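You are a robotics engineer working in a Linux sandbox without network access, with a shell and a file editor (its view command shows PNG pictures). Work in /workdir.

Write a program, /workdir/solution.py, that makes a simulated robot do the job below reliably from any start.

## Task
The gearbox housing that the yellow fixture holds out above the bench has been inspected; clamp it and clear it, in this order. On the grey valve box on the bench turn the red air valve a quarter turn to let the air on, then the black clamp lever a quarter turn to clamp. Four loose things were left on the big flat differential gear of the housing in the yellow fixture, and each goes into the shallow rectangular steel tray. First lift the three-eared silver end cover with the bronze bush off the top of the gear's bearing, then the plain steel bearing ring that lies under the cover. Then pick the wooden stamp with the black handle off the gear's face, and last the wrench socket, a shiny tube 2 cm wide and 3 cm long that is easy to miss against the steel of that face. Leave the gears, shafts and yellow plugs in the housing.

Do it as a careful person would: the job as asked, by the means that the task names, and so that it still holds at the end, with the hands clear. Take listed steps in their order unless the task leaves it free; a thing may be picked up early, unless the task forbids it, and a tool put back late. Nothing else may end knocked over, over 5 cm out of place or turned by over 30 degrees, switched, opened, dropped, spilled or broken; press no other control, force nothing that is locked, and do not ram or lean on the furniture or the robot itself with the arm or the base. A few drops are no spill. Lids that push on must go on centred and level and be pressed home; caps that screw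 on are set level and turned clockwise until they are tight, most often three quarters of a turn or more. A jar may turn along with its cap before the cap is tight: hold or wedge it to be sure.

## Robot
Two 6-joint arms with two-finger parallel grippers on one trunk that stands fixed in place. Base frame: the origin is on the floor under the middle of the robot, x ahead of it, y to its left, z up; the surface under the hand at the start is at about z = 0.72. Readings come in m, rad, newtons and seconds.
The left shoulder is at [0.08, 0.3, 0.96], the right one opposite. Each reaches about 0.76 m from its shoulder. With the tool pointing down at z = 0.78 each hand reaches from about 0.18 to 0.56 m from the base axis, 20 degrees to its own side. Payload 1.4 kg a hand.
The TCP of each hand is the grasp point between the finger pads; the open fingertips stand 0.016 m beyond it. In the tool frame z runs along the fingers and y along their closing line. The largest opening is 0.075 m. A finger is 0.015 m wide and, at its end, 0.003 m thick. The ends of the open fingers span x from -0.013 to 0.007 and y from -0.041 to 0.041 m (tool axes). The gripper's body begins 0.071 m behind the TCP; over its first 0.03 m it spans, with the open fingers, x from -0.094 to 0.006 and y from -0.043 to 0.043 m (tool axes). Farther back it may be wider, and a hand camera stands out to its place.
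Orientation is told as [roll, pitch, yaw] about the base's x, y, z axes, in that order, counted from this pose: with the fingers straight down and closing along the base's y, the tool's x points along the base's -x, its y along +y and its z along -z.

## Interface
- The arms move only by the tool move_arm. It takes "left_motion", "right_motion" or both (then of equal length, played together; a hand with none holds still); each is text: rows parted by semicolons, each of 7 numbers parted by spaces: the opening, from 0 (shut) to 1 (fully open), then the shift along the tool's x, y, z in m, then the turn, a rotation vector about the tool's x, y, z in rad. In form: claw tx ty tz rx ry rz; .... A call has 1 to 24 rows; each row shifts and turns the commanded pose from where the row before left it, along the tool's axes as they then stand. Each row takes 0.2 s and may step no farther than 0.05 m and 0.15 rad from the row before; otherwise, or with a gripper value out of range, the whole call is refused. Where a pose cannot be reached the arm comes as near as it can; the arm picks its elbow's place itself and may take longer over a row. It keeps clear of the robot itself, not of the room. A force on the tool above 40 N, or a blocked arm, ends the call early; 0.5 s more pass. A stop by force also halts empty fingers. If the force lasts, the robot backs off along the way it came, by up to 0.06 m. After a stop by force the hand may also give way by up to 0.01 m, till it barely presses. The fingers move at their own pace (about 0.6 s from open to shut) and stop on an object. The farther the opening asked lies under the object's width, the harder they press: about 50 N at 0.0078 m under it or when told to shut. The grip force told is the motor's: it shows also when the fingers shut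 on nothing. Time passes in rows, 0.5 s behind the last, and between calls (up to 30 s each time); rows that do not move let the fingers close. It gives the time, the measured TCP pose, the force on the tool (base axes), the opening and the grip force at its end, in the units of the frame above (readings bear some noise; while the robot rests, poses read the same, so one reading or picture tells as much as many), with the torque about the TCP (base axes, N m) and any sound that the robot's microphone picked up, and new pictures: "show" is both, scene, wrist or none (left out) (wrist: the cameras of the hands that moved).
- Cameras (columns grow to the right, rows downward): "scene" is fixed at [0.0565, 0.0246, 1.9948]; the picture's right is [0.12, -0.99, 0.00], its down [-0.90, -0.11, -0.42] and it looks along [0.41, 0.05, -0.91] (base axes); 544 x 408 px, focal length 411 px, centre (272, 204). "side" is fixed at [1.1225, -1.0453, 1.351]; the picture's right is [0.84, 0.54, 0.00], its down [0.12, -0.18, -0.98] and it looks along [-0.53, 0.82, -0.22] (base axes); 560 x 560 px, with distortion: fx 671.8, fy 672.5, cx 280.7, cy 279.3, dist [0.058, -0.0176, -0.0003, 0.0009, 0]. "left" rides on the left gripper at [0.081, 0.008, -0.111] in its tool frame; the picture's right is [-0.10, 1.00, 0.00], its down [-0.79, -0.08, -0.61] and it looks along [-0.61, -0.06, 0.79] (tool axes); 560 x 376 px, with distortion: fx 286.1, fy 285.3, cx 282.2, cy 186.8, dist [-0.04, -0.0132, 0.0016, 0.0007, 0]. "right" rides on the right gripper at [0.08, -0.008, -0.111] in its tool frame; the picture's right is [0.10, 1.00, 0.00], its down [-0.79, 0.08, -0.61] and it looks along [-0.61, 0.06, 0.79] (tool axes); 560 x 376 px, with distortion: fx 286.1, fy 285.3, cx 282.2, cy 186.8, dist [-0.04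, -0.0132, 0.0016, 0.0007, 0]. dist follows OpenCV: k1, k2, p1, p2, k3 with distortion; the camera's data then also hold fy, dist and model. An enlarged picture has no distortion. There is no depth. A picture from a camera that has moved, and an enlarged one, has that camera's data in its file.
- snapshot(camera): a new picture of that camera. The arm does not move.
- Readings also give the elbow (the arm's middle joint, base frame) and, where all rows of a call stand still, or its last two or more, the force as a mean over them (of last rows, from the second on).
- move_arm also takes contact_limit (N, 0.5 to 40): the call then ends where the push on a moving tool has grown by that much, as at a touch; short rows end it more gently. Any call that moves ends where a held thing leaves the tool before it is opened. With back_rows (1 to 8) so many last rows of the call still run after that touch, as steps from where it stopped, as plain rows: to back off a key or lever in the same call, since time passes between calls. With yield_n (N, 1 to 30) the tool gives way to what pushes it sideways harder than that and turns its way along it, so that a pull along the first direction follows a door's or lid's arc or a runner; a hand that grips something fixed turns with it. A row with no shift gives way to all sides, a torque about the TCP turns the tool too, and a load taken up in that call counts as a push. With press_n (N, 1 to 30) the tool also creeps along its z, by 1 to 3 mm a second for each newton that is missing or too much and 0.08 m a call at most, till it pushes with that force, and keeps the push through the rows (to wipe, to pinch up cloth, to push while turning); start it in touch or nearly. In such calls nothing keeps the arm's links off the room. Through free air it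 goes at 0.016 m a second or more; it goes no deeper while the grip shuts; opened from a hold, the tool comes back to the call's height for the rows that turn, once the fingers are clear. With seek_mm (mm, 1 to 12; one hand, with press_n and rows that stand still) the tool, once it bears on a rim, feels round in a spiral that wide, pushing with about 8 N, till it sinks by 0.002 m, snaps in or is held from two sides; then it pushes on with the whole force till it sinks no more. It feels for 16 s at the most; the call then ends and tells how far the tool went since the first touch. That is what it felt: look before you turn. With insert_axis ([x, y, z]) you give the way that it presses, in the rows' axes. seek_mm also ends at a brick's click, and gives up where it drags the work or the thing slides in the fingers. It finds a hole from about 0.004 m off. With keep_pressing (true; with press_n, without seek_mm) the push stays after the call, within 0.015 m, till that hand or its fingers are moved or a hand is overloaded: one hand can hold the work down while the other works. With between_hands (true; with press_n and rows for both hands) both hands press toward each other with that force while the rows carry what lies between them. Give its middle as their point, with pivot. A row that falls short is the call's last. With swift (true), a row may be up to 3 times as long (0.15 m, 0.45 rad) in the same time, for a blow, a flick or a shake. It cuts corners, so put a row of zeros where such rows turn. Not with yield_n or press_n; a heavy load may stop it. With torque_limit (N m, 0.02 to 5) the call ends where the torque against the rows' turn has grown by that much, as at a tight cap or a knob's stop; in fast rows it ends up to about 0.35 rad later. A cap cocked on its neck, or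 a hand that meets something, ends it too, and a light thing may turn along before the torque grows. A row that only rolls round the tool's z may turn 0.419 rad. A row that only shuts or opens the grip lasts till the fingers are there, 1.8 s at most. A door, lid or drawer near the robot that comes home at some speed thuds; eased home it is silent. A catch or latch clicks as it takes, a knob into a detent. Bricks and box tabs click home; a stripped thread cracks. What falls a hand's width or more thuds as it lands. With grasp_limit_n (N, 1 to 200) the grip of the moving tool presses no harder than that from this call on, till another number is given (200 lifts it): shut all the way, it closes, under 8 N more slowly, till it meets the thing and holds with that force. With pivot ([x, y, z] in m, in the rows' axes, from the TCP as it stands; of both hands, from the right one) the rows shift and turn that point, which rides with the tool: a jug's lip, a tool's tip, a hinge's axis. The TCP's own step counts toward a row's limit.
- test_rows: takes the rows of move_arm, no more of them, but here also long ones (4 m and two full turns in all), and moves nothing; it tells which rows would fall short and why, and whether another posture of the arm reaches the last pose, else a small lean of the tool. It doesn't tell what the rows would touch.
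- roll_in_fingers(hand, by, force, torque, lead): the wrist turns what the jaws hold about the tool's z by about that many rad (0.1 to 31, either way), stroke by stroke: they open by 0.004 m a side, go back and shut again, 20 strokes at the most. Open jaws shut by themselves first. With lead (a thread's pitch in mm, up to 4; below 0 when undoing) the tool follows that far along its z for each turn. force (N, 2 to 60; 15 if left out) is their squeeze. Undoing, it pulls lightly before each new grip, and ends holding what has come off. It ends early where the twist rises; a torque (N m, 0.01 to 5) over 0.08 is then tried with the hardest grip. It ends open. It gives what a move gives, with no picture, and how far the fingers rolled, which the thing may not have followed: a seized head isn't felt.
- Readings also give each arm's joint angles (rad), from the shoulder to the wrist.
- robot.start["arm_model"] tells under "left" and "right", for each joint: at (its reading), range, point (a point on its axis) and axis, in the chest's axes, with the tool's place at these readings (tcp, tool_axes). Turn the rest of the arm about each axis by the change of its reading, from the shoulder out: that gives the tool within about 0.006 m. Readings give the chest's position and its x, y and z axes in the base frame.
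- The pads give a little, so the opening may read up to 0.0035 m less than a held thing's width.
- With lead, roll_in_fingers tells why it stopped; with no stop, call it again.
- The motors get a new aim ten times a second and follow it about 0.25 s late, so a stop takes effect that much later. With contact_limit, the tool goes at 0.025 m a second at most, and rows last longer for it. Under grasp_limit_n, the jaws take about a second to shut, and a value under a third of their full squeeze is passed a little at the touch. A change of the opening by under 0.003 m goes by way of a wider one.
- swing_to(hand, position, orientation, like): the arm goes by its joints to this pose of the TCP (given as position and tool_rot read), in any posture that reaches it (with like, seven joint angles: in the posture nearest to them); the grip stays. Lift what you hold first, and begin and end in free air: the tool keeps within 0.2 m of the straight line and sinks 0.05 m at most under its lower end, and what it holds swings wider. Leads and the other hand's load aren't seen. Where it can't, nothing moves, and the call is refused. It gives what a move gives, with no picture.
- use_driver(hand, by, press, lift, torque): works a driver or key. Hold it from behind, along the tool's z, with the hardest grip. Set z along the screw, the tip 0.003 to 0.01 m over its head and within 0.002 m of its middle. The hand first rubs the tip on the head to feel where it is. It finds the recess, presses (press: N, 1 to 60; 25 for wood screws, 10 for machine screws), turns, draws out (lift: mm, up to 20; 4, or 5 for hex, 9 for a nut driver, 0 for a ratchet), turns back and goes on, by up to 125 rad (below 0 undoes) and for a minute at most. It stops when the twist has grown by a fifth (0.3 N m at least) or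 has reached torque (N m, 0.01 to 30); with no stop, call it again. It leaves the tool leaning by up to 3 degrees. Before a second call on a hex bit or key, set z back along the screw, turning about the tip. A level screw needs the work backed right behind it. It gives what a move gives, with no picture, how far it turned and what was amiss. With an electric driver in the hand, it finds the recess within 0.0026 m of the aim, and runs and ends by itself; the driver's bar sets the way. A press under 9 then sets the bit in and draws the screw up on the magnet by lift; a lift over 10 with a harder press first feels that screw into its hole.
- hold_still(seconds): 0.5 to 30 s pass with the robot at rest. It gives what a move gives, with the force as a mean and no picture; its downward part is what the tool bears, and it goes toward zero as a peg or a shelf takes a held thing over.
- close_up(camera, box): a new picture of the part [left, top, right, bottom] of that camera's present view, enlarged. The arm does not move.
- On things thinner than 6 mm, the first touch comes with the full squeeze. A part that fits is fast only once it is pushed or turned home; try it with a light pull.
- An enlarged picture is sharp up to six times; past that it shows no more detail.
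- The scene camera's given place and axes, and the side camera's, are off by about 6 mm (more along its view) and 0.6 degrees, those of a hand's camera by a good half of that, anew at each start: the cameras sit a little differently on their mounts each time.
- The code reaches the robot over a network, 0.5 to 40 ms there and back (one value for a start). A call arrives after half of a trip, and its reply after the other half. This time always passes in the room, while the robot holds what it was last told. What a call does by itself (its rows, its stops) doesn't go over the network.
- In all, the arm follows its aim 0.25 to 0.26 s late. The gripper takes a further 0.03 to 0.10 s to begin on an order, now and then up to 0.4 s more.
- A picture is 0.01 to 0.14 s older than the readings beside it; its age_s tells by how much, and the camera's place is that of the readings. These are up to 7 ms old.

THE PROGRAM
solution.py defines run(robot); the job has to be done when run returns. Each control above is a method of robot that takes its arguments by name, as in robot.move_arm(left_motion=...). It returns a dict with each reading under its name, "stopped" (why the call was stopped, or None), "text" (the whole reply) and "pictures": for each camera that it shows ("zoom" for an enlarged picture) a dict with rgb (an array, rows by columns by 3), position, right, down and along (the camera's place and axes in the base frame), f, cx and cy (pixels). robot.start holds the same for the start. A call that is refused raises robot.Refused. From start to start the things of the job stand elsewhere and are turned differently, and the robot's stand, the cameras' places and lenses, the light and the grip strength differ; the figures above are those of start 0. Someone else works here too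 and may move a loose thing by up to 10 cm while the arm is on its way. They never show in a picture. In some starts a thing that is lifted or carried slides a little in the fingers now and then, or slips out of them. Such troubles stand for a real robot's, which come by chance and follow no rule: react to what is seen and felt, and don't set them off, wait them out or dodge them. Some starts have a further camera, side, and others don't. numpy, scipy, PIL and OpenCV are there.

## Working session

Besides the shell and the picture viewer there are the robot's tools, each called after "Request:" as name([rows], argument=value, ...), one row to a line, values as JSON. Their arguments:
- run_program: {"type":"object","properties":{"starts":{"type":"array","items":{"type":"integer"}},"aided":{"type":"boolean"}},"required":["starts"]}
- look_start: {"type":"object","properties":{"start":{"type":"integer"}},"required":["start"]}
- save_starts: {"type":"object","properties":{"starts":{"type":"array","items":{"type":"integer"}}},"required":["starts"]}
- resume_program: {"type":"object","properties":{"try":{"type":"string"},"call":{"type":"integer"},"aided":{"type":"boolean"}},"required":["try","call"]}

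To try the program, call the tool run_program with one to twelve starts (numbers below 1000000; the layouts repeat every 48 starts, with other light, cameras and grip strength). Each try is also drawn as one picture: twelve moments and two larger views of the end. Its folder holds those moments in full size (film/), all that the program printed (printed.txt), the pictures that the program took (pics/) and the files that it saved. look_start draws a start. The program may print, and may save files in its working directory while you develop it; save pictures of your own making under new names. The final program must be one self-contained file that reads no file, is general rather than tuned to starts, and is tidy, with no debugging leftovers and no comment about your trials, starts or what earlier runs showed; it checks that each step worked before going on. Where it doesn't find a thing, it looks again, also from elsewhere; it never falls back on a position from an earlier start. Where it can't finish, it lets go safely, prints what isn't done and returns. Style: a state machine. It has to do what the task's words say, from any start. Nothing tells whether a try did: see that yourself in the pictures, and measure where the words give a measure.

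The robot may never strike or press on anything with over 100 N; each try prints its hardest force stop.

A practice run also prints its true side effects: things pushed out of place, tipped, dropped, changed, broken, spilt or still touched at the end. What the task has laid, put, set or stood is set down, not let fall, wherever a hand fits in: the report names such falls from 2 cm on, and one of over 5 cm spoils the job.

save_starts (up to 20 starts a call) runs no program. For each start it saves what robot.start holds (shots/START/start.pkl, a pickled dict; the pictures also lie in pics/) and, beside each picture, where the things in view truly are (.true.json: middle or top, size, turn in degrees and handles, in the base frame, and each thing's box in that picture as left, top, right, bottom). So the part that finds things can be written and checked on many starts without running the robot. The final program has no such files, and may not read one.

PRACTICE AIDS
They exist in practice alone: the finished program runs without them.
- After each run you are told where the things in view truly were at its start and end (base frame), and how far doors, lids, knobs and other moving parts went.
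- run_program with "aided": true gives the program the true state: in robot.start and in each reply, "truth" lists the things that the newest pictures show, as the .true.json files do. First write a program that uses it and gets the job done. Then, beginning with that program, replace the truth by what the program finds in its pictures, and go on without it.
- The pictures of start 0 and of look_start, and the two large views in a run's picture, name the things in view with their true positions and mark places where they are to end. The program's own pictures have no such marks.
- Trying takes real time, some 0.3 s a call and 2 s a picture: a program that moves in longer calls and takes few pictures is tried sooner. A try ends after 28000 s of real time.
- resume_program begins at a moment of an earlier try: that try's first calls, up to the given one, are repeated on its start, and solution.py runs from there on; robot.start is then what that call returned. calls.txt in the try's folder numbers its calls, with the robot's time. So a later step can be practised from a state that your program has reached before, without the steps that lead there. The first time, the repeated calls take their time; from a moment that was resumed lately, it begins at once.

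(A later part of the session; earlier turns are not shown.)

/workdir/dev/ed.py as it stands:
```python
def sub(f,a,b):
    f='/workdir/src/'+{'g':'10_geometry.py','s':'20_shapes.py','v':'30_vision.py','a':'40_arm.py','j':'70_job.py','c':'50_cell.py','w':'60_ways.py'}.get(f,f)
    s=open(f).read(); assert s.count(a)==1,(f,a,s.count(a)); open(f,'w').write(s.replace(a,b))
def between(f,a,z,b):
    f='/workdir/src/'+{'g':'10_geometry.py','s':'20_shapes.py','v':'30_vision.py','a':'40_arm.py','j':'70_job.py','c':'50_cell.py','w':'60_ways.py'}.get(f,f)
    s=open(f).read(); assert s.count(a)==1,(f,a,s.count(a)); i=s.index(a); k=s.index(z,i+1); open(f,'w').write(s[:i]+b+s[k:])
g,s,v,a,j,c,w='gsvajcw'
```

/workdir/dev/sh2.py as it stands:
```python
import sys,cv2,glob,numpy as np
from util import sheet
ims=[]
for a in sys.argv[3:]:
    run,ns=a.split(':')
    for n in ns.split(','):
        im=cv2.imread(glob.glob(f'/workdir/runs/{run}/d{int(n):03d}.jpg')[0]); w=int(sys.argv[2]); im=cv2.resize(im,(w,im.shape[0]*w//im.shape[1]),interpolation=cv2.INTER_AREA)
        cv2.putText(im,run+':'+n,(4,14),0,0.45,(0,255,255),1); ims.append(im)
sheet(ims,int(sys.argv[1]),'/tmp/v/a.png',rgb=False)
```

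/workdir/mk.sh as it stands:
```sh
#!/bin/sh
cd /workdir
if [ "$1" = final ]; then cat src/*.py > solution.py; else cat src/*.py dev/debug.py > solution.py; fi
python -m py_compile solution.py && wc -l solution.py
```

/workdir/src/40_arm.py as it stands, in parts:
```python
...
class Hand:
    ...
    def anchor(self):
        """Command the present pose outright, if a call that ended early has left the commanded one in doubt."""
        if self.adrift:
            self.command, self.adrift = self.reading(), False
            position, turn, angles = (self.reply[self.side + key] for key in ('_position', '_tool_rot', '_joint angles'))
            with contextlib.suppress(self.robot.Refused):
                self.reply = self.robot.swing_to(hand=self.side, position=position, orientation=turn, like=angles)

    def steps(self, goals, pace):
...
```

```bash
cd /workdir; cat src/30_vision.py; cat src/10_geometry.py
```

```text
# ---------------------------------------------------------------- pictures and model fitting

class View:
    """A picture without distortion, and the pinhole camera that took it."""

    def __init__(self, picture):
        self.eye = np.array(picture['position'], float)
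        self.axes = squared(np.stack([picture[k] for k in ('right', 'down', 'along')], 1))
        self.f = float(picture['f'])
        self.centre = np.array([picture['cx'], picture['cy']]) - 0.5
        self.rgb = np.ascontiguousarray(picture['rgb'])
        self.size = np.array(self.rgb.shape[1::-1])
        if picture.get('dist') is not None:
            ideal = np.array([[self.f, 0, self.centre[0]], [0, self.f, self.centre[1]], [0, 0, 1]])
            real = ideal.copy()
            real[1, 1] = picture.get('fy', self.f)
            maps = cv2.initUndistortRectifyMap(real, np.array(picture['dist'], float), None, ideal,
                                               tuple(self.size), cv2.CV_32FC1)
            self.rgb = cv2.remap(self.rgb, *maps, cv2.INTER_CUBIC, borderMode=cv2.BORDER_REPLICATE)
        self.tone = np.log(self.rgb.astype(np.float32) + 15)
        self.tone -= np.median(self.tone - self.tone.mean(2, keepdims=True), axis=(0, 1)) + np.median(self.tone)
        self.maps = {}

    def placed(self, pose):
        view = copy.copy(self)
        view.eye, view.axes = pose
        return view

    def pixels(self, points):
        local = (points - self.eye) @ self.axes
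        return self.centre + self.f * local[..., :2] / np.maximum(local[..., 2:], 1e-3)

    def on_plane(self, pixels, z):
        rays = np.concatenate([(pixels - self.centre) / self.f, np.ones_like(pixels[..., :1])], -1) @ self.axes.T
        return self.eye + rays * (z - self.eye[2]) / rays[..., 2:]

    def shows(self, points, border=2):
        pixels = self.pixels(points)
        return ((pixels > border) & (pixels < self.size - 1 - border)).all(-1)

    def covered(self, balls):
        """The pixels that show balls, each given by its centre and radius."""
        mask = np.zeros(self.size[::-1], np.uint8)
        for centre, radius in balls:
            size = self.f * radius / max((centre - self.eye) @ self.axes[:, 2], radius)
            cv2.circle(mask, [int(value) for value in self.pixels(centre)], int(size), 1, -1)
        return mask > 0

    def detail(self):
        """The picture without its shading."""
        return cv2.GaussianBlur(self.tone, (0, 0), 0.8) - cv2.GaussianBlur(self.tone, (0, 0), 2.5)

    def edge_map(self, blur):
        """Edge strength, evened out over the picture, as a vector at twice the edge's angle."""
        if blur not in self.maps:
            tone = cv2.GaussianBlur(self.tone, (0, 0), 1.0)
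            du, dv = cv2.Sobel(tone, -1, 1, 0) / 8, cv2.Sobel(tone, -1, 0, 1) / 8
            power = (du * du + dv * dv).mean(2)
            scale = cv2.GaussianBlur(power, (0, 0), 2.5) + 0.5 * power + 0.012 ** 2
            vectors = np.dstack([(dv * dv - du * du).mean(2) / scale, (-2 * du * dv).mean(2) / scale])
            self.maps[blur] = cv2.GaussianBlur(vectors, (0, 0), blur) if blur else vectors
        return self.maps[blur]

    def tint_map(self, tint):
        """From 0 to 1: how much each pixel has that colour."""
        if tint not in self.maps:
            red, green, blue = cv2.split(cv2.GaussianBlur(self.tone, (0, 0), 0.7))
            self.maps[tint] = {
                'tan': np.exp(-((red - green - 0.19) / 0.12) ** 2 - ((green - blue - 0.42) / 0.24) ** 2),
                'red': np.clip((red - green - np.abs(green - blue) - 0.15) / 0.3, 0, 1),
                'black': np.clip((-np.maximum(red, blue) - 0.15) / 0.5, 0, 1)}[tint]
        return self.maps[tint]


class Sketch:
    """What a view would show of some things, to be scored for many trial moves of them at once."""

    def __init__(self, view, things, others=(), border=4, most=600):
        pairs, tints, spots = map(np.concatenate, zip(*(thing.sketch(view, 2.5) for thing in things)))
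        free = view.shows(pairs[:, 0], border)
        for thing in (*things, *others):
            free[free] = ~thing.hides(pairs[free, 0], view.eye)
        _, apart = np.unique(view.pixels(pairs[free, 0]) // 3 @ [1, 10000], return_index=True)
        kept = np.nonzero(free)[0][np.sort(apart)][::len(apart) // most + 1]
        self.view, self.pairs = view, pairs[kept]
        self.spots = {tint: spots[kept][tints[kept] == tint] for tint in sorted(set(tints[kept]) - {None})}

    def scores(self, turns, shifts, blur=0):
        """Edge and tint scores when the things' points p go to turn @ p + shift."""
        view = self.view
        matrices = np.float32(view.axes.T @ turns)
        offsets = np.float32((shifts - view.eye) @ view.axes)[..., None]

        def project(points):
            local = matrices @ np.float32(points.T) + offsets
            scale = np.float32(view.f) / np.maximum(local[:, 2], 1e-3)
            return local[:, 0] * scale + np.float32(view.centre[0]), local[:, 1] * scale + np.float32(view.centre[1])

        if not len(self.pairs):
            return np.zeros((2, len(turns)))
        (u, v), (du, dv) = project(self.pairs[:, 0]), project(self.pairs[:, 1])
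        du, dv = du - u, dv - v
        seen = cv2.remap(view.edge_map(blur), u, v, cv2.INTER_LINEAR)
        edges = (seen[..., 0] * (du * du - dv * dv) + seen[..., 1] * 2 * du * dv) / (du * du + dv * dv + 1e-9)
        tints = [cv2.remap(view.tint_map(tint), *project(spots), cv2.INTER_LINEAR).mean(1)
                 for tint, spots in self.spots.items()]
        return np.array([edges.mean(1), np.mean(tints, axis=0) if tints else np.zeros(len(turns))])

    def information(self, pivot):
        """How firmly the edges pin down a shift and a turn about the pivot: an inverse covariance."""
        points = self.pairs[:, 0]
        pixels = self.view.pixels(points)
        across = (self.view.pixels(self.pairs[:, 1]) - pixels)[:, ::-1] * [1, -1]
        across /= np.linalg.norm(across, axis=1, keepdims=True) + 1e-9
        moves = [*np.eye(3), *(np.cross(axis, points - pivot) for axis in np.eye(3))]
        slopes = np.array([((self.view.pixels(points + 1e-5 * move) - pixels) * across).sum(1) for move in moves]) * 1e5
        return 5 * slopes @ slopes.T / len(points)


class Fit:
    """The rigid move of sketched things that their view bears out best, found by differential evolution.

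    The move is a shift (m) and a turn (rad) about the pivot; the columns of `spread` span the likely moves."""

    def __init__(self, sketch, pivot, spread, samples=2000, pull=0.02, allowed=None):
        self.sketch, self.pivot, self.spread = sketch, np.array(pivot, float), np.array(spread, float)
        self.pull, self.allowed, self.free = pull, allowed, self.spread.any(axis=0)
        random = np.random.default_rng(0)
        pool = random.uniform(-1, 1, (samples, 6))
        if allowed:
            pool = pool[allowed(self.pivot + pool @ self.spread[:3].T)]
        merits = np.concatenate([self.merits(part, 2.5) for part in np.array_split(pool, samples // 500 + 1)])
        size = 120 if samples > 1000 else 50
        pool = pool[np.argsort(-merits)[:size]]
        for blur, rounds, leaders in ((2.5, 12, size // 2), (1.2, 12, size // 4), (0, 22, size // 10)):
            merits = self.merits(pool, blur)
            for _ in range(rounds):
                leader = pool[random.choice(np.argsort(-merits)[:leaders], size)]
                stride = random.uniform(0.2, 0.9, (size, 1))
                near = np.argsort(np.linalg.norm((leader[:, None] - pool) * self.free, axis=2), axis=1)
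                a, b = pool[near[np.arange(size), random.integers(0, size // 4, (2, size))]]
                trials = leader + stride * (a - b) + random.normal(0, 0.004 * (blur + 0.3), (size, 6))
                trials = np.clip(trials, -1.5, 1.5)
                gains = self.merits(trials, blur)
                better = gains > merits
                pool[better], merits[better] = trials[better], gains[better]
        best = pool[merits.argmax()][None]
        self.move = self.spread @ best[0]
        (self.turn,), (self.shift,) = self.moves(best)
        self.edges, self.tint = sketch.scores(*self.moves(best))[:, 0]

    def moves(self, trials):
        turns = Rotation.from_rotvec(trials @ self.spread[3:].T).as_matrix()
        return turns, self.pivot - turns @ self.pivot + trials @ self.spread[:3].T

    def merits(self, trials, blur):
        edges, tints = self.sketch.scores(*self.moves(trials), blur)
        merits = edges + (0.05 + 0.1 * blur) * tints - self.pull * trials ** 2 @ self.free
        if self.allowed:
            merits -= ~self.allowed(self.pivot + trials @ self.spread[:3].T)
        return merits

    def carried(self, thing):
        return Thing(thing.shape, self.turn @ thing.at + self.shift, self.turn @ thing.axes)

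    def undone(self, pose):
        """A camera's or hand's pose, moved the other way, so that the things may stay where they are."""
        return Pose(self.shift, self.turn).inward(pose)


def seek(view, things, reach, swing=0.0, others=(), samples=2000, allowed=None, rise=0.0, tilt=0.0):
    """The things, moved together to fit a view, and the fit.

    They slide by up to reach and rise (m), and turn by up to swing and tilt (degrees)."""
    spread = np.r_[np.broadcast_to(reach, 2), rise, np.radians([tilt, tilt, swing])]
    for border, most in ((-999, 150), (4, 600)):
        fit = Fit(Sketch(view, things, others, border, most), things[0].at, np.diag(spread), samples, 0.005, allowed)
        things = [fit.carried(thing) for thing in things]
        spread, samples = np.minimum(spread, np.repeat([0.004, 0.08], 3)), 500
    return things, fit


def recognise(view, part, spot, reach, others):
    """How a part lies near a spot on a surface, beside other things, and how well that fits the view.

    It is tried on its rests, and then as leaning on something."""
    steps = np.arange(-reach, reach + 0.001, 0.003)
    shifts = np.array([(x, y, 0) for x, y in product(steps, steps) if math.hypot(x, y) < reach + 0.005])
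    shifts = shifts[np.min([other.distance(spot + shifts + UP * 0.015) for other in others], axis=0) > 0.005]
    if not len(shifts):
        return None, 0.0
    turns, found = np.broadcast_to(np.eye(3), (len(shifts), 3, 3)), []
    for (tilt, twist), play in [(rest, 2) for rest in part.rests] + [(lean, 18) for lean in part.leans]:
        if play > 2 and max(score for _, score in found) > 0.6:
            break
        guesses = []
        for heading in range(0, 360, 15):
            thing = Thing(part.shape, spot, spin(heading) @ rot([0, math.radians(tilt), 0]) @ spin(twist))
            thing = thing.shifted(spot - thing.footprint()[0])
            merits = Sketch(view, [thing], most=150).scores(turns, shifts, 3.0)[0]
            guesses.append((merits.max(), thing.shifted(shifts[merits.argmax()])))
        for _, thing in sorted(guesses, key=lambda guess: -guess[0])[:2]:
            (thing,), fit = seek(view, [thing], 0.005, 10, samples=1000, tilt=play)
            found.append((thing, fit.edges - 0.005 * play))
    return max(found, key=lambda pair: pair[1])


def patches(mask):
    """The middles of the patches in a mask, the largest first."""
    _, _, stats, middles = cv2.connectedComponentsWithStats(np.uint8(mask))
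    areas = stats[1:, cv2.CC_STAT_AREA]
    return [middles[1 + k] for k in np.argsort(-areas) if areas[k] >= 8]


def odd_spot(view, gear, others):
    """Where a small upright thing breaks the circles of the gear's turned face, and how clearly."""
    radii = np.arange(0.057, 0.0895, 0.001)
    face = (gear.at + np.array([level(angle) for angle in np.arange(0, 360, 0.75)])[:, None] * radii[:, None]
            + UP * np.interp(radii, [0.062, 0.065], [0.0095, 0.0005])[:, None])
    tone = cv2.remap(cv2.GaussianBlur(view.tone, (0, 0), 0.8), np.float32(view.pixels(face)), None, cv2.INTER_LINEAR)
    steps = np.abs(2 * tone - np.roll(tone, 2, 0) - np.roll(tone, -2, 0)).mean(2)
    steps = np.clip(steps / np.maximum(np.median(steps, axis=0), np.median(steps) + 1e-4) - 2, 0, 4)
    face = face.reshape(-1, 3)
    hidden = np.any([thing.hides(face, view.eye) for thing in (gear, *others)], axis=0)
    steps[cv2.dilate(np.uint8(hidden).reshape(steps.shape), np.ones((9, 7))) > 0] = 0
    slopes, grid = (view.eye - face) / (view.eye - face)[:, 2:], np.arange(-0.1005, 0.101, 0.001)
    votes = [np.histogram2d(*(face - gear.at + slopes * (z - face[:, 2:])).T[:2], grid, weights=steps.ravel())[0]
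             for z in gear.at[2] + np.linspace(0.004, 0.024, 5)]
    votes = cv2.GaussianBlur(np.mean(votes, axis=0), (0, 0), 5)
    return gear.at + np.r_[grid[list(np.unravel_index(votes.argmax(), votes.shape))] + 0.0005, 0], votes.max()
"""Turns the air valve and the clamp lever, then clears four loose parts off the gear into the steel tray.

Things are found by fitting outlines of their shapes to the pictures. The joints are too soft to trust their readings,
so each hand measures its own error by looking at the things that it is about to work on."""
import collections
import contextlib
import copy
import math
import re
from dataclasses import dataclass, field
from itertools import islice, product
from typing import NamedTuple

import cv2
import numpy as np
from scipy.spatial.transform import Rotation

UP = np.array([0.0, 0.0, 1.0])
TOOL_DOWN = np.diag([-1.0, 1.0, -1.0])
WRIST = np.array([-0.045, 0.0, -0.24])  # in the tool's axes


# ---------------------------------------------------------------- geometry

def rot(vector):
    return cv2.Rodrigues(np.asarray(vector, float))[0]


def rotvec(matrix):
    return Rotation.from_matrix(matrix).as_rotvec()


def level(angle):
    """The level unit vector at a heading in degrees."""
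    return np.array([math.cos(math.radians(angle)), math.sin(math.radians(angle)), 0.0])


def bearing(vector):
    return math.degrees(math.atan2(vector[1], vector[0]))


def wrap(angle):
    return (angle + 180.0) % 360.0 - 180.0


def spin(angle):
    return rot(UP * math.radians(angle))


def attitude(heading, dip, roll=0.0):
    """Tool axes with the fingers along a heading, dipping below the horizon, and the jaws rolled from level."""
    return Rotation.from_euler('ZXY', [heading, roll, dip - 90.0], degrees=True).as_matrix() @ TOOL_DOWN


def angles_of(axes):
    """The heading, dip and roll of tool axes."""
    heading, roll, pitch = Rotation.from_matrix(axes @ TOOL_DOWN).as_euler('ZXY', degrees=True)
    return heading, pitch + 90.0, roll


def squared(axes):
    """The rotation nearest to rounded axes."""
    u, _, vt = np.linalg.svd(axes)
    return u @ vt


class Pose(NamedTuple):
    at: np.ndarray
    axes: np.ndarray

    def point(self, local):
        return self.at + self.axes @ local

    def outward(self, local):
        return Pose(self.point(local.at), self.axes @ local.axes)

    def inward(self, other):
        return Pose((other.at - self.at) @ self.axes, self.axes.T @ other.axes)

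    def moved(self, back=0.0, up=0.0):
        """Drawn back level, away from where the fingers point, and raised."""
        return Pose(self.at - level(angles_of(self.axes)[0]) * back + UP * up, self.axes)

    def backed(self, distance):
        """Drawn back along the fingers."""
        return Pose(self.at - self.axes[:, 2] * distance, self.axes)

    def tipped(self, angle):
        """With the fingers turned up about the wrist."""
        turn = rot([0.0, -math.radians(angle), 0.0])
        return self.outward(Pose(WRIST - turn @ WRIST, turn))

    def swung(self, centre, angle):
        return Pose(centre + spin(angle) @ (self.at - centre), spin(angle) @ self.axes)


def sample_line(line, spacing):
    """Evenly spaced points of a polyline, each with a second point a little farther on."""
    run = np.r_[0, np.cumsum(np.linalg.norm(np.diff(line, axis=0), axis=1))]
    count = max(1, round(run[-1] / spacing))
    steps = (np.arange(count)[:, None] + 0.5) * run[-1] / count + [0.0, 3e-4]
    return np.stack([np.interp(steps, run, line[:, k]) for k in range(3)], -1)


class Solid:
    """An upright prism or cone, in millimetres: a rectangle grown by a radius that may taper from foot to top.

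    `seen` names the edges that show in pictures: foot, top, sides."""

    def __init__(self, z, radius=0.0, half=(0, 0), at=(0, 0), seen='fts', tint=None, filled=True, turn=0,
                 arc=(0, 360), bore=0.0):
        self.z, self.radius, self.bore, self.half, self.at = (np.broadcast_to(pair, 2) / 1000.0
                                                              for pair in (z, radius, bore, half, at))
        self.seen, self.tint, self.filled, self.axes = seen, tint, filled, spin(turn)[:2, :2]
        self.middle = np.r_[self.at, self.z.mean()]
        angles = np.radians(np.linspace(*arc, 73) + 0.01)
        rays = np.stack([np.cos(angles), np.sin(angles)], 1)
        self.loops = [np.c_[(np.sign(rays) * self.half + size * rays) @ self.axes.T + self.at, np.full(73, height)]
                      for sizes in (self.radius, self.bore)[:1 + self.bore.any()]
                      for size, height in zip(sizes, self.z)]

    def edges(self, eye, spacing):
        foot, top = self.loops[:2]
        shown = [line for line, key in zip(self.loops, 'ftft') if key in self.seen]
        if 's' in self.seen:
            sight, middle = foot + top - 2 * eye, self.middle - eye
            spread = sight @ np.cross(middle, UP) / (sight @ middle)
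            shown += [np.array([foot[i], top[i]]) for i in (spread.argmin(), spread.argmax())]
        return np.concatenate([sample_line(line, spacing) for line in shown])

    def distance(self, points):
        flat = np.abs((points[..., :2] - self.at) @ self.axes) - self.half
        x, y, z = flat[..., 0], flat[..., 1], points[..., 2]
        out = np.hypot(np.maximum(x, 0), np.maximum(y, 0)) + np.minimum(np.maximum(x, y), 0)
        across = out - np.interp(z, self.z, self.radius)
        if self.bore.any():
            across = np.maximum(across, np.interp(z, self.z, self.bore) - out)
        along = np.maximum(self.z[0] - z, z - self.z[1])
        return np.where(along > 0, np.hypot(np.maximum(across, 0), along), np.maximum(across, along))


class Wire:
    """An edge through given points, in millimetres."""
    seen, tint, filled, middle = True, None, False, np.zeros(3)

    def __init__(self, points):
        self.points = np.array(points) / 1000.0

    def edges(self, eye, spacing):
        return sample_line(self.points, spacing)


class Thing:
    """A shape in some place: `at` is the origin of its solids, `turn` a heading in degrees or the shape's axes."""

    def __init__(self, shape, at, turn=0.0):
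        self.shape, self.at = shape, np.array(at, float)
        self.axes = turn if np.ndim(turn) else spin(turn)
        self.yaw, self.upright = bearing(self.axes[:, 0]), self.axes[2, 2] > 0.99

    def world(self, local):
        return self.at + np.asarray(local, float) @ self.axes.T

    def local(self, points):
        return (points - self.at) @ self.axes

    def hull(self):
        return self.world(np.concatenate([line for solid in self.shape for line in solid.loops]))

    def footprint(self):
        """The middle of the circle that it stands in, at the height of its lowest point, and that circle's radius."""
        hull = self.hull()
        middle, radius = cv2.minEnclosingCircle(np.float32(hull[:, :2] * 1000))
        return np.r_[np.divide(middle, 1000), hull[:, 2].min()], radius / 1000

    def plinth(self, height):
        """A disc over its footprint, so many millimetres high."""
        at, size = self.footprint()
        return Thing([Solid((-20, height), 1000 * size)], at)

    def shifted(self, shift):
        return Thing(self.shape, self.at + shift, self.axes)

    def swung(self, centre, angle):
        return Thing(self.shape, *Pose(self.at, self.axes).swung(centre, angle))

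    def distance(self, points):
        local = self.local(points)
        return np.min([s.distance(local) for s in self.shape if s.filled] + [np.ones(local.shape[:-1])], axis=0)

    def hides(self, points, eye):
        sight = (eye - points) / np.linalg.norm(eye - points, axis=1, keepdims=True)
        rays = self.local(points[:, None] + sight[:, None] * np.geomspace(0.002, 0.13, 20)[:, None])
        hidden = np.zeros(len(points), bool)
        for solid in self.shape:
            if solid.filled:
                near = np.abs(rays[..., 2] - solid.middle[2]) < np.ptp(solid.z) / 2
                hidden[np.nonzero(near)[0][solid.distance(rays[near]) < -0.0003]] = True
        return hidden

    def sketch(self, view, pixels):
        """Pairs of neighbouring points on the edges, with the tint and a spot inside the solid that each is on.

        Tints count only while the thing stands upright."""
        spacing = pixels * np.linalg.norm(self.at - view.eye) / view.f
        parts = [(solid, solid.edges(self.local(view.eye), spacing)) for solid in self.shape if solid.seen]
        return (self.world(np.concatenate([pairs for _, pairs in parts])),
                np.array([solid.tint if self.upright else None for solid, pairs in parts for _ in pairs]),
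                self.world(np.concatenate([0.6 * pairs[:, 0] + 0.4 * solid.middle for solid, pairs in parts])))
```

```bash
cd /workdir/dev; export PYTHONPATH=.:$PYTHONPATH; python - <<'E'
from ed import *
sub(a,"""            position, turn, angles = (self.reply[self.side + key] for key in ('_position', '_tool_rot', '_joint angles'))
            with contextlib.suppress(self.robot.Refused):
                self.reply = self.robot.swing_to(hand=self.side, position=position, orientation=turn, like=angles)
""","""            at, turn, angles = (self.reply[self.side + key] for key in ('_position', '_tool_rot', '_joint angles'))
            with contextlib.suppress(self.robot.Refused):
                self.reply = self.robot.swing_to(hand=self.side, position=at, orientation=turn, like=angles)
""")
E
cd ..; ./mk.sh; cat dev/lib.py; cat dev/hook.py; ls runs/056_start3043/pics | tail -30; cd dev; python sh2.py 2 1400 056_start3043:44,48
```

```text
1790 solution.py
import glob as _g
for _f in sorted(_g.glob('/workdir/src/*.py')): exec(compile(open(_f).read(),_f,'exec'))
from util import load,loadpic,sheet
import glob,time,pickle,json
np.set_printoptions(suppress=True,linewidth=200,precision=4)
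def draw(view,pairs,s=1,flip=False,col=(255,0,0),im=None,txt=None):
    if im is None: im=cv2.resize(view.rgb,None,fx=s,fy=s,interpolation=cv2.INTER_CUBIC) if s!=1 else view.rgb.copy()
    if pairs is not None and len(pairs):
      for u,v in np.rint((view.pixels(pairs[:,0])+0.5)*s-0.5).astype(int):
        if 0<=u<im.shape[1] and 0<=v<im.shape[0]: im[v,u]=col; im[v,max(u-1,0)]=col
    if flip: im=im[::-1,::-1].copy()
    if txt: cv2.putText(im,txt,(4,16),0,0.5,(255,255,0),1,cv2.LINE_AA)
    return im
def truth_things(T):
    g=np.array(T['bearing outer ring']['centre']); yaw=T['bearing outer ring']['yaw']+90
    gear=Thing(GEAR+HOUSING,[g[0],g[1],FACE_Z],yaw)
    foot=lambda n:[*T[n]['centre'][:2],T[n]['foot_top_z'][0]]
    return dict(gear=gear,ring=Thing(RING,foot('bearing outer ring')),cover=Thing(COVER,foot('bearing end cover')),
      stamp=Thing(STAMP,foot('inspection stamp'),T['inspection stamp']['yaw']),socket=Thing(SOCKET,foot('socket')),
      tray=Thing(TRAY,foot('steel drip tray'),T['steel drip tray']['yaw']),box=Thing(VALVE_BOX,T['red air valve']['pivot'],yaw),
      red=Thing(lever('red'),T['red air valve']['pivot'],yaw-90),black=Thing(lever('black'),T['black clamp lever']['pivot'],yaw))

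def show(view,things,s=1,flip=False,txt=None,others=()):
    return draw(view,Sketch(view,things,others,0,3000).pairs,s,flip,txt=txt)

SH={'COVER':COVER,'RING':RING,'STAMP':STAMP,'SOCKET':SOCKET,'TRAY':TRAY,'VALVE_BOX':VALVE_BOX,'gear':GEAR+HOUSING,'red':lever('red'),'black':lever('black')}
def loadlook(f):
    L=pickle.load(open(f,'rb')); rgb=cv2.imdecode(L['jpg'],1)
    a=L['axes']; v=View(dict(position=L['eye'],right=a[:,0],down=a[:,1],along=a[:,2],f=L['f'],cx=L['centre'][0]+.5,cy=L['centre'][1]+.5,rgb=rgb))
    L['view']=v; L['th']=[Thing(SH[n],at,yaw) for n,at,yaw in L['things']]; L['names']=[t[0] for t in L['things']]; L['file']=f
    return L
def crop(view,things,box,s,txt=None):
    im=show(view,things,s); x0,y0,x1,y1=box; im=im[y0*s:y1*s,x0*s:x1*s][::-1,::-1].copy()
    if txt: cv2.putText(im,txt,(4,16),0,0.5,(255,255,0),1,cv2.LINE_AA)
    return im


# ================================================================ drop test
_rng = np.random.default_rng(int(_time.time() * 1000) % 100000)
_dropped = set()
_survey = Job.survey
def _sv(self):
    _survey(self); self.turned = 2
    return self.leave_levers
_sv.__name__ = 'survey'; Job.survey = _sv
_lift = Job.lift
def _lf(self):
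    part = self.grip.part
    if self.hand.site != 'gear' or part.name in _dropped or _rng.random() < 0.25: return _lift(self)
    _dropped.add(part.name)
    hand, start = self.hand, self.hand.pose()
    hand.laden, part.place = True, 'astray'
    for _ in range(3):
        if hand.pose().at[2] < start.at[2] + 0.012:
            hand.creep(start.moved(0.007, 0.022), lead=0.045)
    way = [start.moved(0.06, 0.05), start.moved(0.11, 0.07), self.ways.before_gear(COLUMN[-1])] + self.ways.downward()[1:]
    poses = hand.steps(way, 0.02); k = int(_rng.uniform(0.0, 1.0) * len(poses))
    hand.travel(*poses[:k + 1])
    _log('DROP', part.name, hand.pose().at * 1000); print('DROP', part.name, np.round(hand.pose().at * 1000))
    hand.open_to(part.opening); hand.claw = 0
    raise Trouble('dropped')
_lf.__name__ = 'lift'; Job.lift = _lf
173_scene.json
173_scene.png
174_zoom.json
174_zoom.png
176_scene.json
176_scene.png
177_zoom.json
177_zoom.png
178_zoom.json
178_zoom.png
180_scene.json
180_scene.png
181_zoom.json
181_zoom.png
183_right.json
183_right.png
184_scene.json
184_scene.png
185_zoom.json
185_zoom.png
187_scene.json
187_scene.png
188_zoom.json
188_zoom.png
190_scene.json
190_scene.png
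191_zoom.json
191_zoom.png
192_zoom.json
192_zoom.png
```

View /tmp/v/a.png

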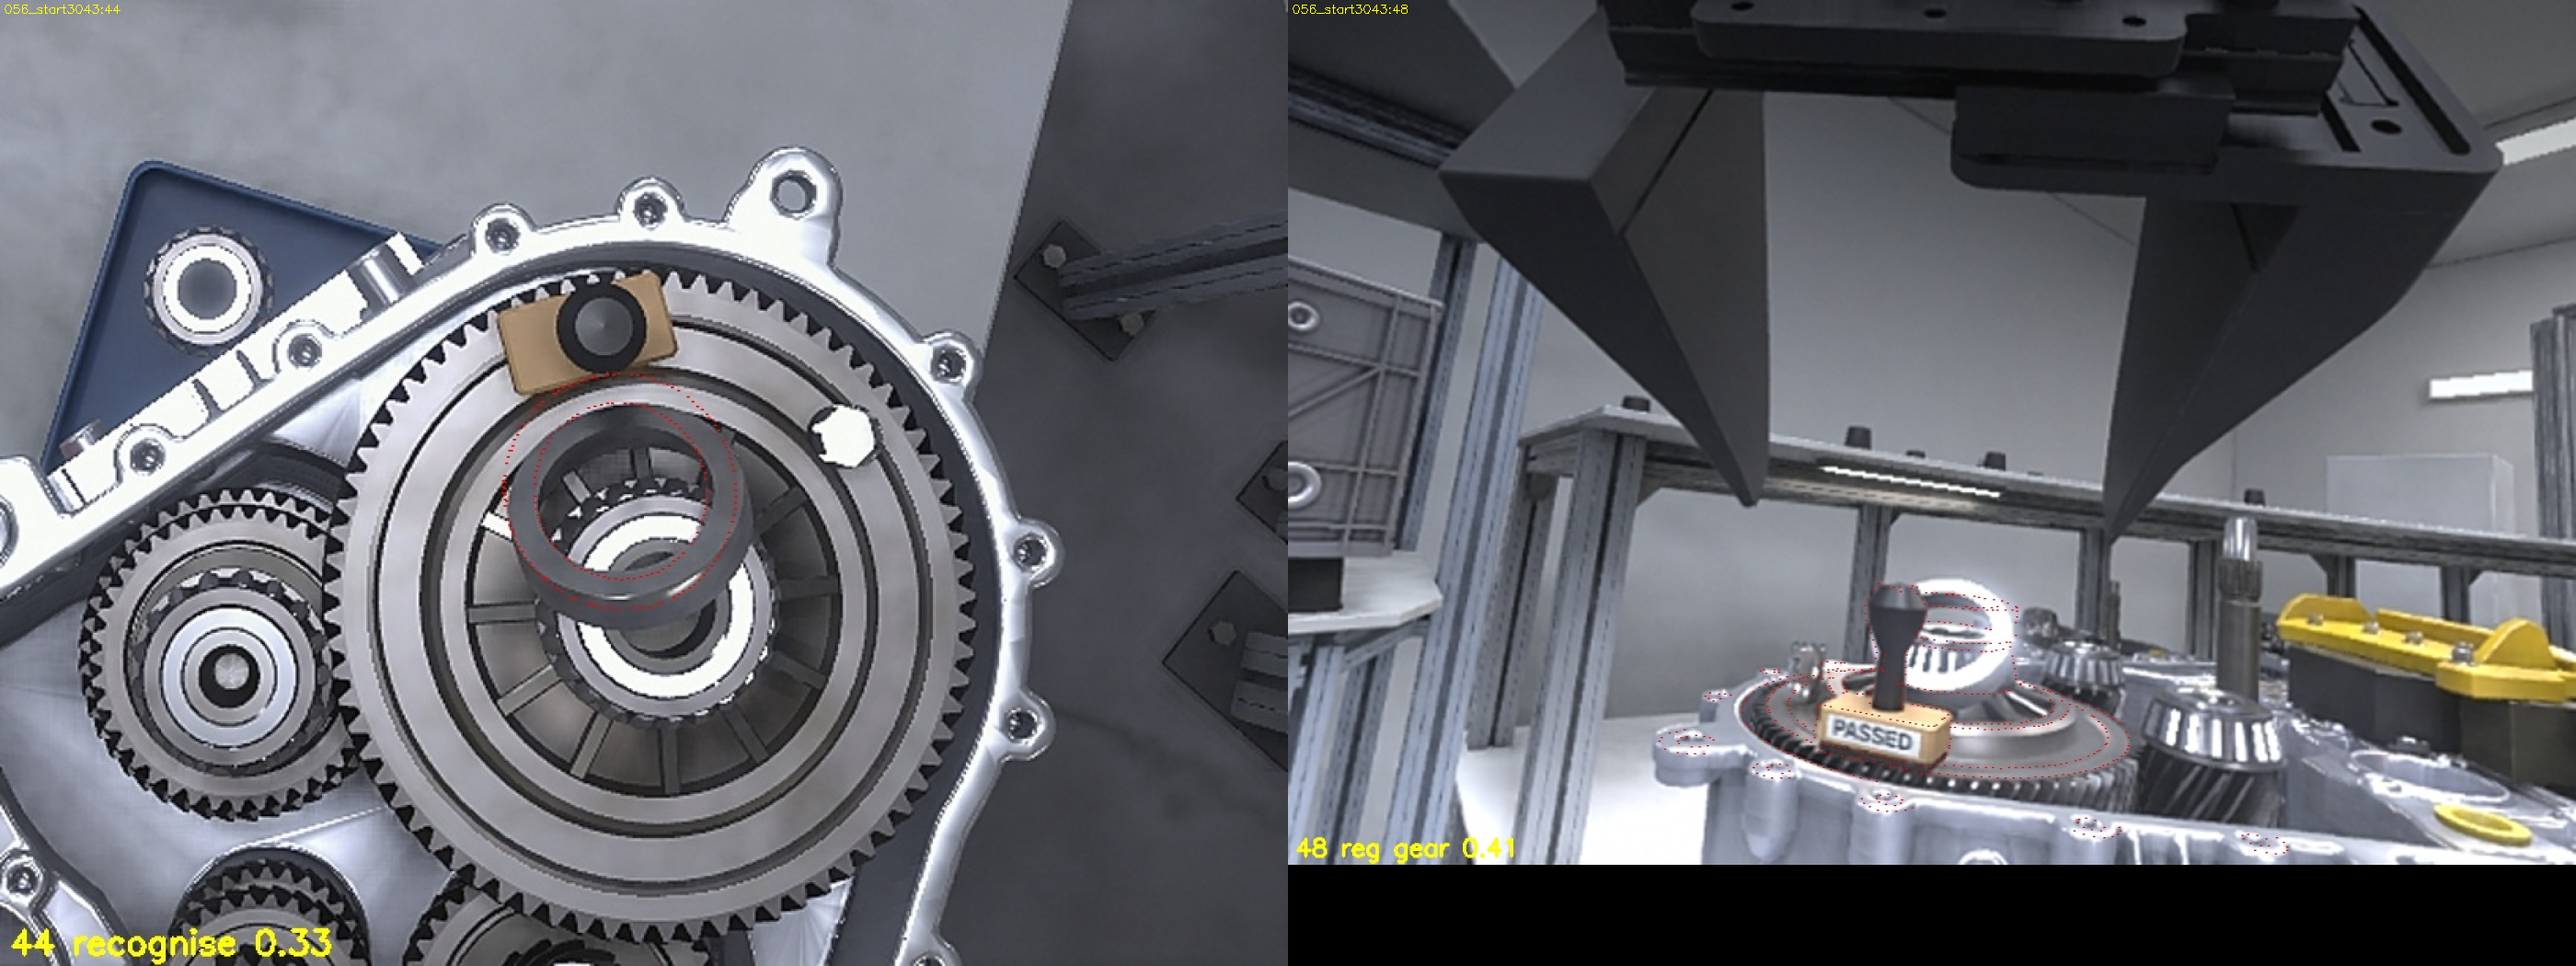

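```bash
cd /workdir; for r in $(grep -l "left the tool" runs/0[345]*/log.txt); do echo "== $r"; grep -B3 "STOP.*left the tool" $r | grep -v "seek\|TRUTH\|register" | cut -c1-140; grep -A12 "STOP.*left the tool" $r | grep TRUTH | cut -c1-120; done 2>/dev/null | head -150
```

```text
== runs/034_start4/log.txt
[227.2]   move [ 665.7  297.7 1229.8] dip 8 miss [-3.3  0.4 12.7] lag [-0.6 -0.8 12.7] w 65.7 elbow 0.506
[228.4]   move [ 665.7  297.7 1229.8] dip 8 miss [0.5 1.7 3.9] lag [-0.1  0.9 17.5] w 65.7 elbow 0.546
[231.8]   heard heard: thud, thud
[231.8]   STOP stopped in row 9 (left hand): the held thing left the tool; the commanded pose is now the measured one
[232.9]     TRUTH bearing outer ring [  41. 1026.   17.] 148.0 [0.003, 0.032]
[232.9]     TRUTH bearing outer ring [  43. 1021.   11.] 149.0 [0.001, 0.021]
== runs/038_start107/log.txt
[119.5]   move [ 615.6  295.9 1269.4] dip 14 miss [-1.7 -0.1 20.1] lag [-0.9  0.8 16. ] w 28.7 elbow 0.496
[120.9]   move [ 615.6  295.9 1269.4] dip 14 miss [-2.2  0.2  7.4] lag [-3.  1. 24.] w 28.7 elbow 0.463
[124.0]   heard heard: thud
[124.0]   STOP stopped in row 13 (left hand): the held thing left the tool; the commanded pose is now the measured one
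[125.1]     TRUTH bearing end cover [441. 302. 741.] -29.0 [0.731, 0.751]
== runs/038_start61/log.txt
[231.0]   move [357.1 120.9 801.3] dip 40 miss [-0.1  0.   0.7] lag [ 2.5 -2.2  3.1] w 68.0 elbow 2.78
[232.2]   move [357.1 120.9 786.8] dip 40 miss [ 0.9 -0.8  0.5] lag [ 3.3 -3.   3.6] w 68.0 elbow 2.784
[233.8]   move [357.1 120.9 758.8] dip 40 miss [ 2.1 -0.1  0.5] lag [ 5.4 -3.   4.2] w 68.0 elbow 2.786
[235.4]   STOP stopped in row 4 (left hand): the held thing left the tool; the commanded pose is now the measured one
[244.7]     TRUTH bearing outer ring [373. 289. 949.] -40.0 [0.928, 0.971]
[248.8]     TRUTH bearing outer ring [270. 144. 866.] -81.0 [0.832, 0.9]
== runs/039_start28/log.txt
[ 39.3]   move [ 581.3  242.9 1270.3] dip 17 miss [ 2.4 -0.2 18.4] lag [ 2.   0.4 12. ] w 28.6 elbow 0.524
[ 40.6]   move [ 581.3  242.9 1270.3] dip 17 miss [-1.9  0.3  9.7] lag [ 0.2  0.7 21.7] w 28.6 elbow 0.508
[ 43.1]   heard heard: thud
[ 43.1]   STOP stopped in row 10 (left hand): the held thing left the tool; the commanded pose is now the measured one
[ 49.2]     TRUTH bearing end cover [169. 617. 641.] 143.0 [0.631, 0.651]
== runs/039_start5/log.txt
[ 86.9] STATE lift bearing ring real 124
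[ 88.3]   move [ 625.6  255.4 1228.5] dip 9 miss [-0.6  1.2 11.1] lag [-0.7  0.5  8.2] w 68.1 elbow 0.469
[ 89.5]   move [ 625.6  255.4 1228.5] dip 9 miss [-1.9 -0.7  4.9] lag [-2.7 -0.2 13.9] w 68.1 elbow 0.487
[ 91.5]   STOP stopped in row 8 (left hand): the held thing left the tool; the commanded pose is now the measured one
[ 99.5]     TRUTH bearing outer ring [ 619.  273. 1200.] -95.0 [1.165, 1.235]
== runs/042_start10/log.txt
[ 52.0] STATE lay_down end cover real 90
[ 58.6]   heard heard: thud
[ 58.6]   STOP stopped in row 24 (left hand): the held thing left the tool; the commanded pose is now the measured one
[ 62.9]     TRUTH bearing end cover [362. 261. 730.] -80.0 tilt 0 [0.72, 0.74]
== runs/043_start52/log.txt
[124.8] STATE lay_down end cover real 162
[131.2]   heard heard: thud
[131.2]   STOP stopped in row 24 (left hand): the held thing left the tool; the commanded pose is now the measured one
[135.7]     TRUTH bearing end cover [373. 262. 730.] -122.0 tilt 0 [0.72, 0.74]
== runs/046_start26/log.txt
[192.7] STATE lay_down bearing ring real 422
[199.5]   heard heard: thud, thud, thud
[199.5]   STOP stopped in row 24 (left hand): the held thing left the tool; the commanded pose is now the measured one
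[204.0]     TRUTH bearing outer ring [-1398.  -169.    33.] 4.0 tilt 90 [0.0, 0.066]
== runs/046_start27/log.txt
[233.4]   move [ 341.3 -160.7  801.3] dip 40 miss [0.5 0.5 0. ] lag [ 2.5 -2.4 -0.3] w 67.4 elbow 1.827
[234.7]   move [ 341.3 -160.7  784.3] dip 40 miss [-0.2 -0.4  0.2] lag [ 2.2 -2.7 -0. ] w 67.4 elbow 1.833
[236.2]   move [ 341.3 -160.7  756.3] dip 40 miss [ 1.3 -1.2  1.7] lag [ 3.4 -3.8  1.8] w 67.4 elbow 1.836
[237.8]   STOP stopped in row 4 (left hand): the held thing left the tool; the commanded pose is now the measured one
[244.7]     TRUTH bearing outer ring [ 327. -148.  732.] -129.0 tilt 0 [0.724, 0.74]
== runs/046_start29/log.txt
[233.2]   move [356.2  -3.  801.8] dip 44 miss [ 1.5 -1.2  1.9] lag [ 3.4 -4.1  2.3] w 68.0 elbow 2.32
[234.3]   move [356.2  -3.  788. ] dip 44 miss [ 0.3 -1.2  1. ] lag [ 3.6 -5.3  3.4] w 68.0 elbow 2.32
[235.9]   move [356.2  -3.  760. ] dip 44 miss [-0.2  0.9 -0.8] lag [ 3.4 -4.3  2.5] w 68.0 elbow 2.321
[237.6]   STOP stopped in row 5 (left hand): the held thing left the tool; the commanded pose is now the measured one
[244.1]     TRUTH bearing outer ring [361. -10. 732.] -72.0 tilt 0 [0.724, 0.74]
== runs/048_start47/log.txt
[253.5]   move [ 304.6 -117.4  801.8] dip 44 miss [ 3.  -1.1  1.7] lag [ 4.3 -7.6  5.8] w 67.9 elbow 2.042
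[254.6]   move [ 304.6 -117.4  788. ] dip 44 miss [-2.2  5.4 -4.2] lag [ 2.2 -2.4  1.4] w 67.9 elbow 2.042
[256.4]   move [ 304.6 -117.4  760. ] dip 44 miss [ 1.6 -0.7  0.4] lag [ 3.8 -3.   1.9] w 67.9 elbow 2.058
[258.2]   STOP stopped in row 5 (left hand): the held thing left the tool; the commanded pose is now the measured one
[265.1]     TRUTH bearing outer ring [ 302. -117.  732.] -100.0 tilt 0 [0.724, 0.74]
== runs/050_start3001/log.txt
[238.6]   move [404.2  49.5 801.3] dip 40 miss [ 1.7 -2.1  1.3] lag [ 6.  -6.7  6.2] w 67.6 elbow 2.334
[239.9]   move [404.2  49.5 789.4] dip 40 miss [ 0.1  2.6 -0.5] lag [ 6.1 -4.1  5.6] w 67.6 elbow 2.334
[241.4]   move [404.2  49.5 761.4] dip 40 miss [ 0.2  0.4 -0.1] lag [ 6.3 -3.7  5.6] w 67.6 elbow 2.335
[243.1]   STOP stopped in row 6 (left hand): the held thing left the tool; the commanded pose is now the measured one
[249.8]     TRUTH bearing outer ring [417.  37. 732.] -80.0 tilt 0 [0.724, 0.74]
== runs/050_start3003/log.txt
[247.7]   move [ 330.1 -139.   801.3] dip 40 miss [ 1.9 -2.   0.7] lag [ 2.2 -6.7  2.8] w 67.8 elbow 1.808
[248.9]   move [ 330.1 -139.   785.4] dip 40 miss [-0.9  2.1 -2.8] lag [ 1.4 -4.7 -0. ] w 67.8 elbow 1.808
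[250.6]   move [ 330.1 -139.   757.4] dip 40 miss [-1.4  2.7 -1.6] lag [ 0.2 -2.  -1.9] w 67.8 elbow 1.812
[252.4]   STOP stopped in row 4 (left hand): the held thing left the tool; the commanded pose is now the measured one
[259.5]     TRUTH bearing outer ring [ 329. -153.  732.] -128.0 tilt 0 [0.724, 0.74]
== runs/051_start3009/log.txt
[237.1]   aim [ 662.5  245.  1243.1] from [  1.3   3.6 -16.2] to [2.2 3.6 2. ] dip 2.8 F [-5.7 -1.1 -4. ]
[238.4]   jaws 0.0 0.0271 F [-0.4 -0.2  2.5]
[238.4] STATE lift end cover real 359
[240.3]   STOP stopped in row 5 (left hand): the held thing left the tool; the commanded pose is now the measured one
[246.7]     TRUTH bearing end cover [ 737.  231. 1198.] 8.0 tilt 52 [1.148, 1.247]
[246.7]     TRUTH inspection stamp [-177.  122.   59.] -157.0 tilt 91 [0.045, 0.072]
== runs/051_start3015/log.txt
[246.6] STATE lay_down bearing ring real 409
[246.6]   plan_place [ 317.7 -126.6  742.9] [-58.  56.   0.] gap 7.7 local [-36. -48.   4.]
[256.7]   heard heard: thud
[256.7]   STOP stopped in row 24 (left hand): the held thing left the tool; the commanded pose is now the measured one
[261.4]     TRUTH bearing outer ring [308. 203. 728.] -123.0 tilt 0 [0.72, 0.736]
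== runs/056_start3009/log.txt
[153.8]   move [ 405.7 -166.2  819. ] dip 32 miss [-0.2  1.2 -1.1] lag [ 7.4 -7.1  8.4] w 28.0 elbow 1.564
[155.0]   move [ 405.7 -166.2  810.7] dip 32 miss [-0.3  0.1 -0.1] lag [ 7.1 -7.1  8.3] w 28.0 elbow 1.571
[156.5]   move [ 405.7 -166.2  782.7] dip 32 miss [-0.4 -1.2  0.3] lag [ 6.7 -8.2  8.8] w 28.0 elbow 1.585
[157.7]   STOP stopped in row 4 (left hand): the held thing left the tool; the commanded pose is now the measured one
[164.1]     TRUTH bearing end cover [ 429. -179.  734.] -123.0 tilt 0 [0.724, 0.744]
== runs/056_start3038/log.txt
[213.4] STATE lay_down bearing ring real 330
[213.4]   plan_place [335.5 -30.7 741.8] [-50.1  44.    0. ] gap 5.7 local [30. 48.  4.]
[223.4]   heard heard: thud
[223.4]   STOP stopped in row 20 (left hand): the held thing left the tool; the commanded pose is now the measured one
[228.2]     TRUTH bearing outer ring [462. 260. 728.] -154.0 tilt 180 [0.72, 0.736]
== runs/056_start3039/log.txt
[139.9] STATE lay_down end cover real 222
[139.9]   plan_place [391.4  -4.7 757.3] [-43.7  40.    0. ] gap 12.7 local [ 17.2 -40.9   4. ]
[147.3]   heard heard: thud
[147.3]   STOP stopped in row 22 (left hand): the held thing left the tool; the commanded pose is now the measured one
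--
[291.4] STATE lay_down bearing ring real 511
[291.4]   plan_place [324.1  67.3 741.3] [-88.7  40.    0. ] gap 6.7 local [-30.  48.   4.]
[300.7]   heard heard: thud
[300.7]   STOP stopped in row 24 (left hand): the held thing left the tool; the commanded pose is now the measured one
[152.0]     TRUTH bearing end cover [388. 287. 730.] -99.0 tilt 0 [0.72, 0.74]
[305.6]     TRUTH bearing outer ring [380. 284. 728.] -148.0 tilt 180 [0.72, 0.736]
== runs/056_start3043/log.txt
[233.5]   move [ 632.8 -303.3 1235.4] dip 17 miss [-0.2  0.6 12.9] lag [ 2.6 -0.6  5.7] w 68.0 elbow 0.49
[234.8]   move [ 632.8 -303.3 1235.4] dip 17 miss [-4.7  0.1 15.9] lag [-2.6 -0.5 21.7] w 68.0 elbow 0.473
[236.2]   move [ 632.8 -303.3 1235.4] dip 17 miss [-0.9  0.3  1.3] lag [-3.3 -0.1 22.9] w 67.6 elbow 0.518
[238.1]   STOP stopped in row 7 (right hand): the held thing left the tool; the commanded pose is now the measured one
[243.9]     TRUTH bearing outer ring [ 628. -299. 1200.] -130.0 tilt 41 [1.163, 1.237]
```

```bash
cd /workdir/dev; export PYTHONPATH=.:$PYTHONPATH; cat util.py | head -40; grep -n "close_up\|snapshot" ../runs/056_start3043/calls.txt | tail -22 | cut -c1-140; grep -A22 "TRUTH bearing outer ring \[ 619" ../runs/039_start5/log.txt | cut -c1-170 | grep -v "move \|aim"
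```

```text
import numpy as np, pickle, json, glob, cv2
def load(s):
    d=pickle.load(open(f'/workdir/shots/{s}/start.pkl','rb'))
    T={}
    for f in glob.glob(f'/workdir/shots/{s}/pics/*.true.json'):
        for t in json.load(open(f))['things']: T[t['name']]=t
    return d,T
def loadpic(path):
    c=json.load(open(path.replace('.png','.json')))
    for k in ('position','right','down','along','dist'):
        if k in c: c[k]=np.array(c[k])
    c['rgb']=cv2.imread(path)[...,::-1].copy()
    return c
def proj(c,P):
    d=np.asarray(P,float)-c['position']; z=d@c['along']; x=d@c['right']/z; y=d@c['down']/z
    if 'dist' in c:
        k1,k2,p1,p2,k3=c['dist']; r=x*x+y*y; g=1+k1*r+k2*r*r+k3*r**3
        x,y=x*g+2*p1*x*y+p2*(r+2*x*x), y*g+p1*(r+2*y*y)+2*p2*x*y
    return np.stack([c['cx']+c['f']*x,c['cy']+c.get('fy',c['f'])*y],-1)
def rectify(c,ctr,z,half,res):
    n=int(2*half/res); g=(np.arange(n)-(n-1)/2)*res
    X=ctr[0]-g[:,None]+0*g[None]; Y=ctr[1]-g[None]+0*g[:,None]
    uv=proj(c,np.stack([X,Y,X*0+z],-1)).astype(np.float32)-0.5
    return cv2.remap(c['rgb'],uv[...,0],uv[...,1],cv2.INTER_CUBIC)
def sheet(ims,n,path,rgb=True):
    ims=list(ims); h=max(i.shape[0] for i in ims); w=max(i.shape[1] for i in ims)
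    ims=[np.pad(i if i.ndim==3 else np.dstack([i]*3),((0,h-i.shape[0]),(0,w-i.shape[1]),(0,0))) for i in ims]
    while len(ims)%n: ims.append(ims[0]*0)
    o=np.vstack([np.hstack(ims[i:i+n]) for i in range(0,len(ims),n)])
    cv2.imwrite(path,o[...,::-1] if rgb else o)
def circle(c,r,z,n=72):
    a=np.linspace(0,2*np.pi,n+1); return np.stack([c[0]+r*np.cos(a),c[1]+r*np.sin(a),a*0+z],-1)
def poly(im,c,P,col=(255,0,0),s=1):
    P=np.asarray(P); ok=(P-c['position'])@c['along']>0.02
    uv=(proj(c,P)*s-0.5)*16
    for i in range(len(P)-1):
        if ok[i] and ok[i+1] and np.abs(uv[i:i+2]).max()<1e5: cv2.line(im,tuple(uv[i].astype(int)),tuple(uv[i+1].astype(int)),col,1,cv2.LINE_AA,4)
def rect(t,z,hx=.085,hy=.105):
    a=np.radians(t['yaw']); u=np.array([np.cos(a),np.sin(a),0]); v=np.array([-np.sin(a),np.cos(a),0]); c=np.array([*t['centre'][:2],z])
    K=[c+hx*i*u+hy*j*v for i,j in ((1,1),(1,-1),(-1,-1),(-1,1),(1,1))]
118:118 178.1 s close_up
120:120 180.0 s snapshot
123:123 183.2 s snapshot
127:127 217.0 s snapshot
130:130 222.6 s snapshot
143:143 243.9 s snapshot
144:144 244.5 s close_up
146:146 247.2 s snapshot
147:147 247.8 s close_up
149:149 250.4 s snapshot
150:150 250.8 s close_up
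151:151 251.5 s close_up
153:153 257.8 s snapshot
154:154 257.9 s close_up
156:156 260.6 s snapshot
157:157 262.0 s snapshot
158:158 262.5 s close_up
160:160 265.2 s snapshot
161:161 265.8 s close_up
163:163 268.4 s snapshot
164:164 268.9 s close_up
165:165 269.6 s close_up
[ 99.5]     TRUTH bearing outer ring [ 619.  273. 1200.] -95.0 [1.165, 1.235]
[ 99.5]   seek bearing outer ring [21] at [628.3 249.9] yaw 0 moved [-1.8  1.8] e 0.23 t 0.00
[ 99.5]   seek bearing outer ring [22] at [628.3 249.9] yaw 0 moved [-1.8  1.8] e 0.23 t 0.00
[ 99.5] TROUBLE the bearing ring is not on the gear
[ 99.5] STATE recover bearing ring real 138
[ 99.5] STATE view_gear bearing ring real 138
[101.2]   seek bearing outer ring [23] at [628.  250.1] yaw 0 moved [-2.1  2. ] e 0.22 t 0.00
[101.2]   seek bearing outer ring [24] at [628.  250.1] yaw 0 moved [-2.1  2. ] e 0.22 t 0.00
[101.2] TROUBLE the bearing ring is not on the gear
[101.2] STATE recover bearing ring real 143
[101.2] STATE view_gear bearing ring real 143
[102.8]   seek bearing outer ring [25] at [628.3 249.9] yaw 0 moved [-1.8  1.8] e 0.23 t 0.00
[102.8]   seek bearing outer ring [26] at [628.3 249.9] yaw 0 moved [-1.8  1.8] e 0.23 t 0.00
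[102.8] TROUBLE the bearing ring is not on the gear
[102.8] STATE recover bearing ring real 147
[102.8] STATE view_gear bearing ring real 147
[104.4]   seek bearing outer ring [27] at [628.3 249.9] yaw 0 moved [-1.8  1.8] e 0.24 t 0.00
[104.4]   seek bearing outer ring [28] at [628.3 249.9] yaw 0 moved [-1.8  1.8] e 0.24 t 0.00
[104.4] TROUBLE the bearing ring is not on the gear
[104.4] STATE recover bearing ring real 151
```

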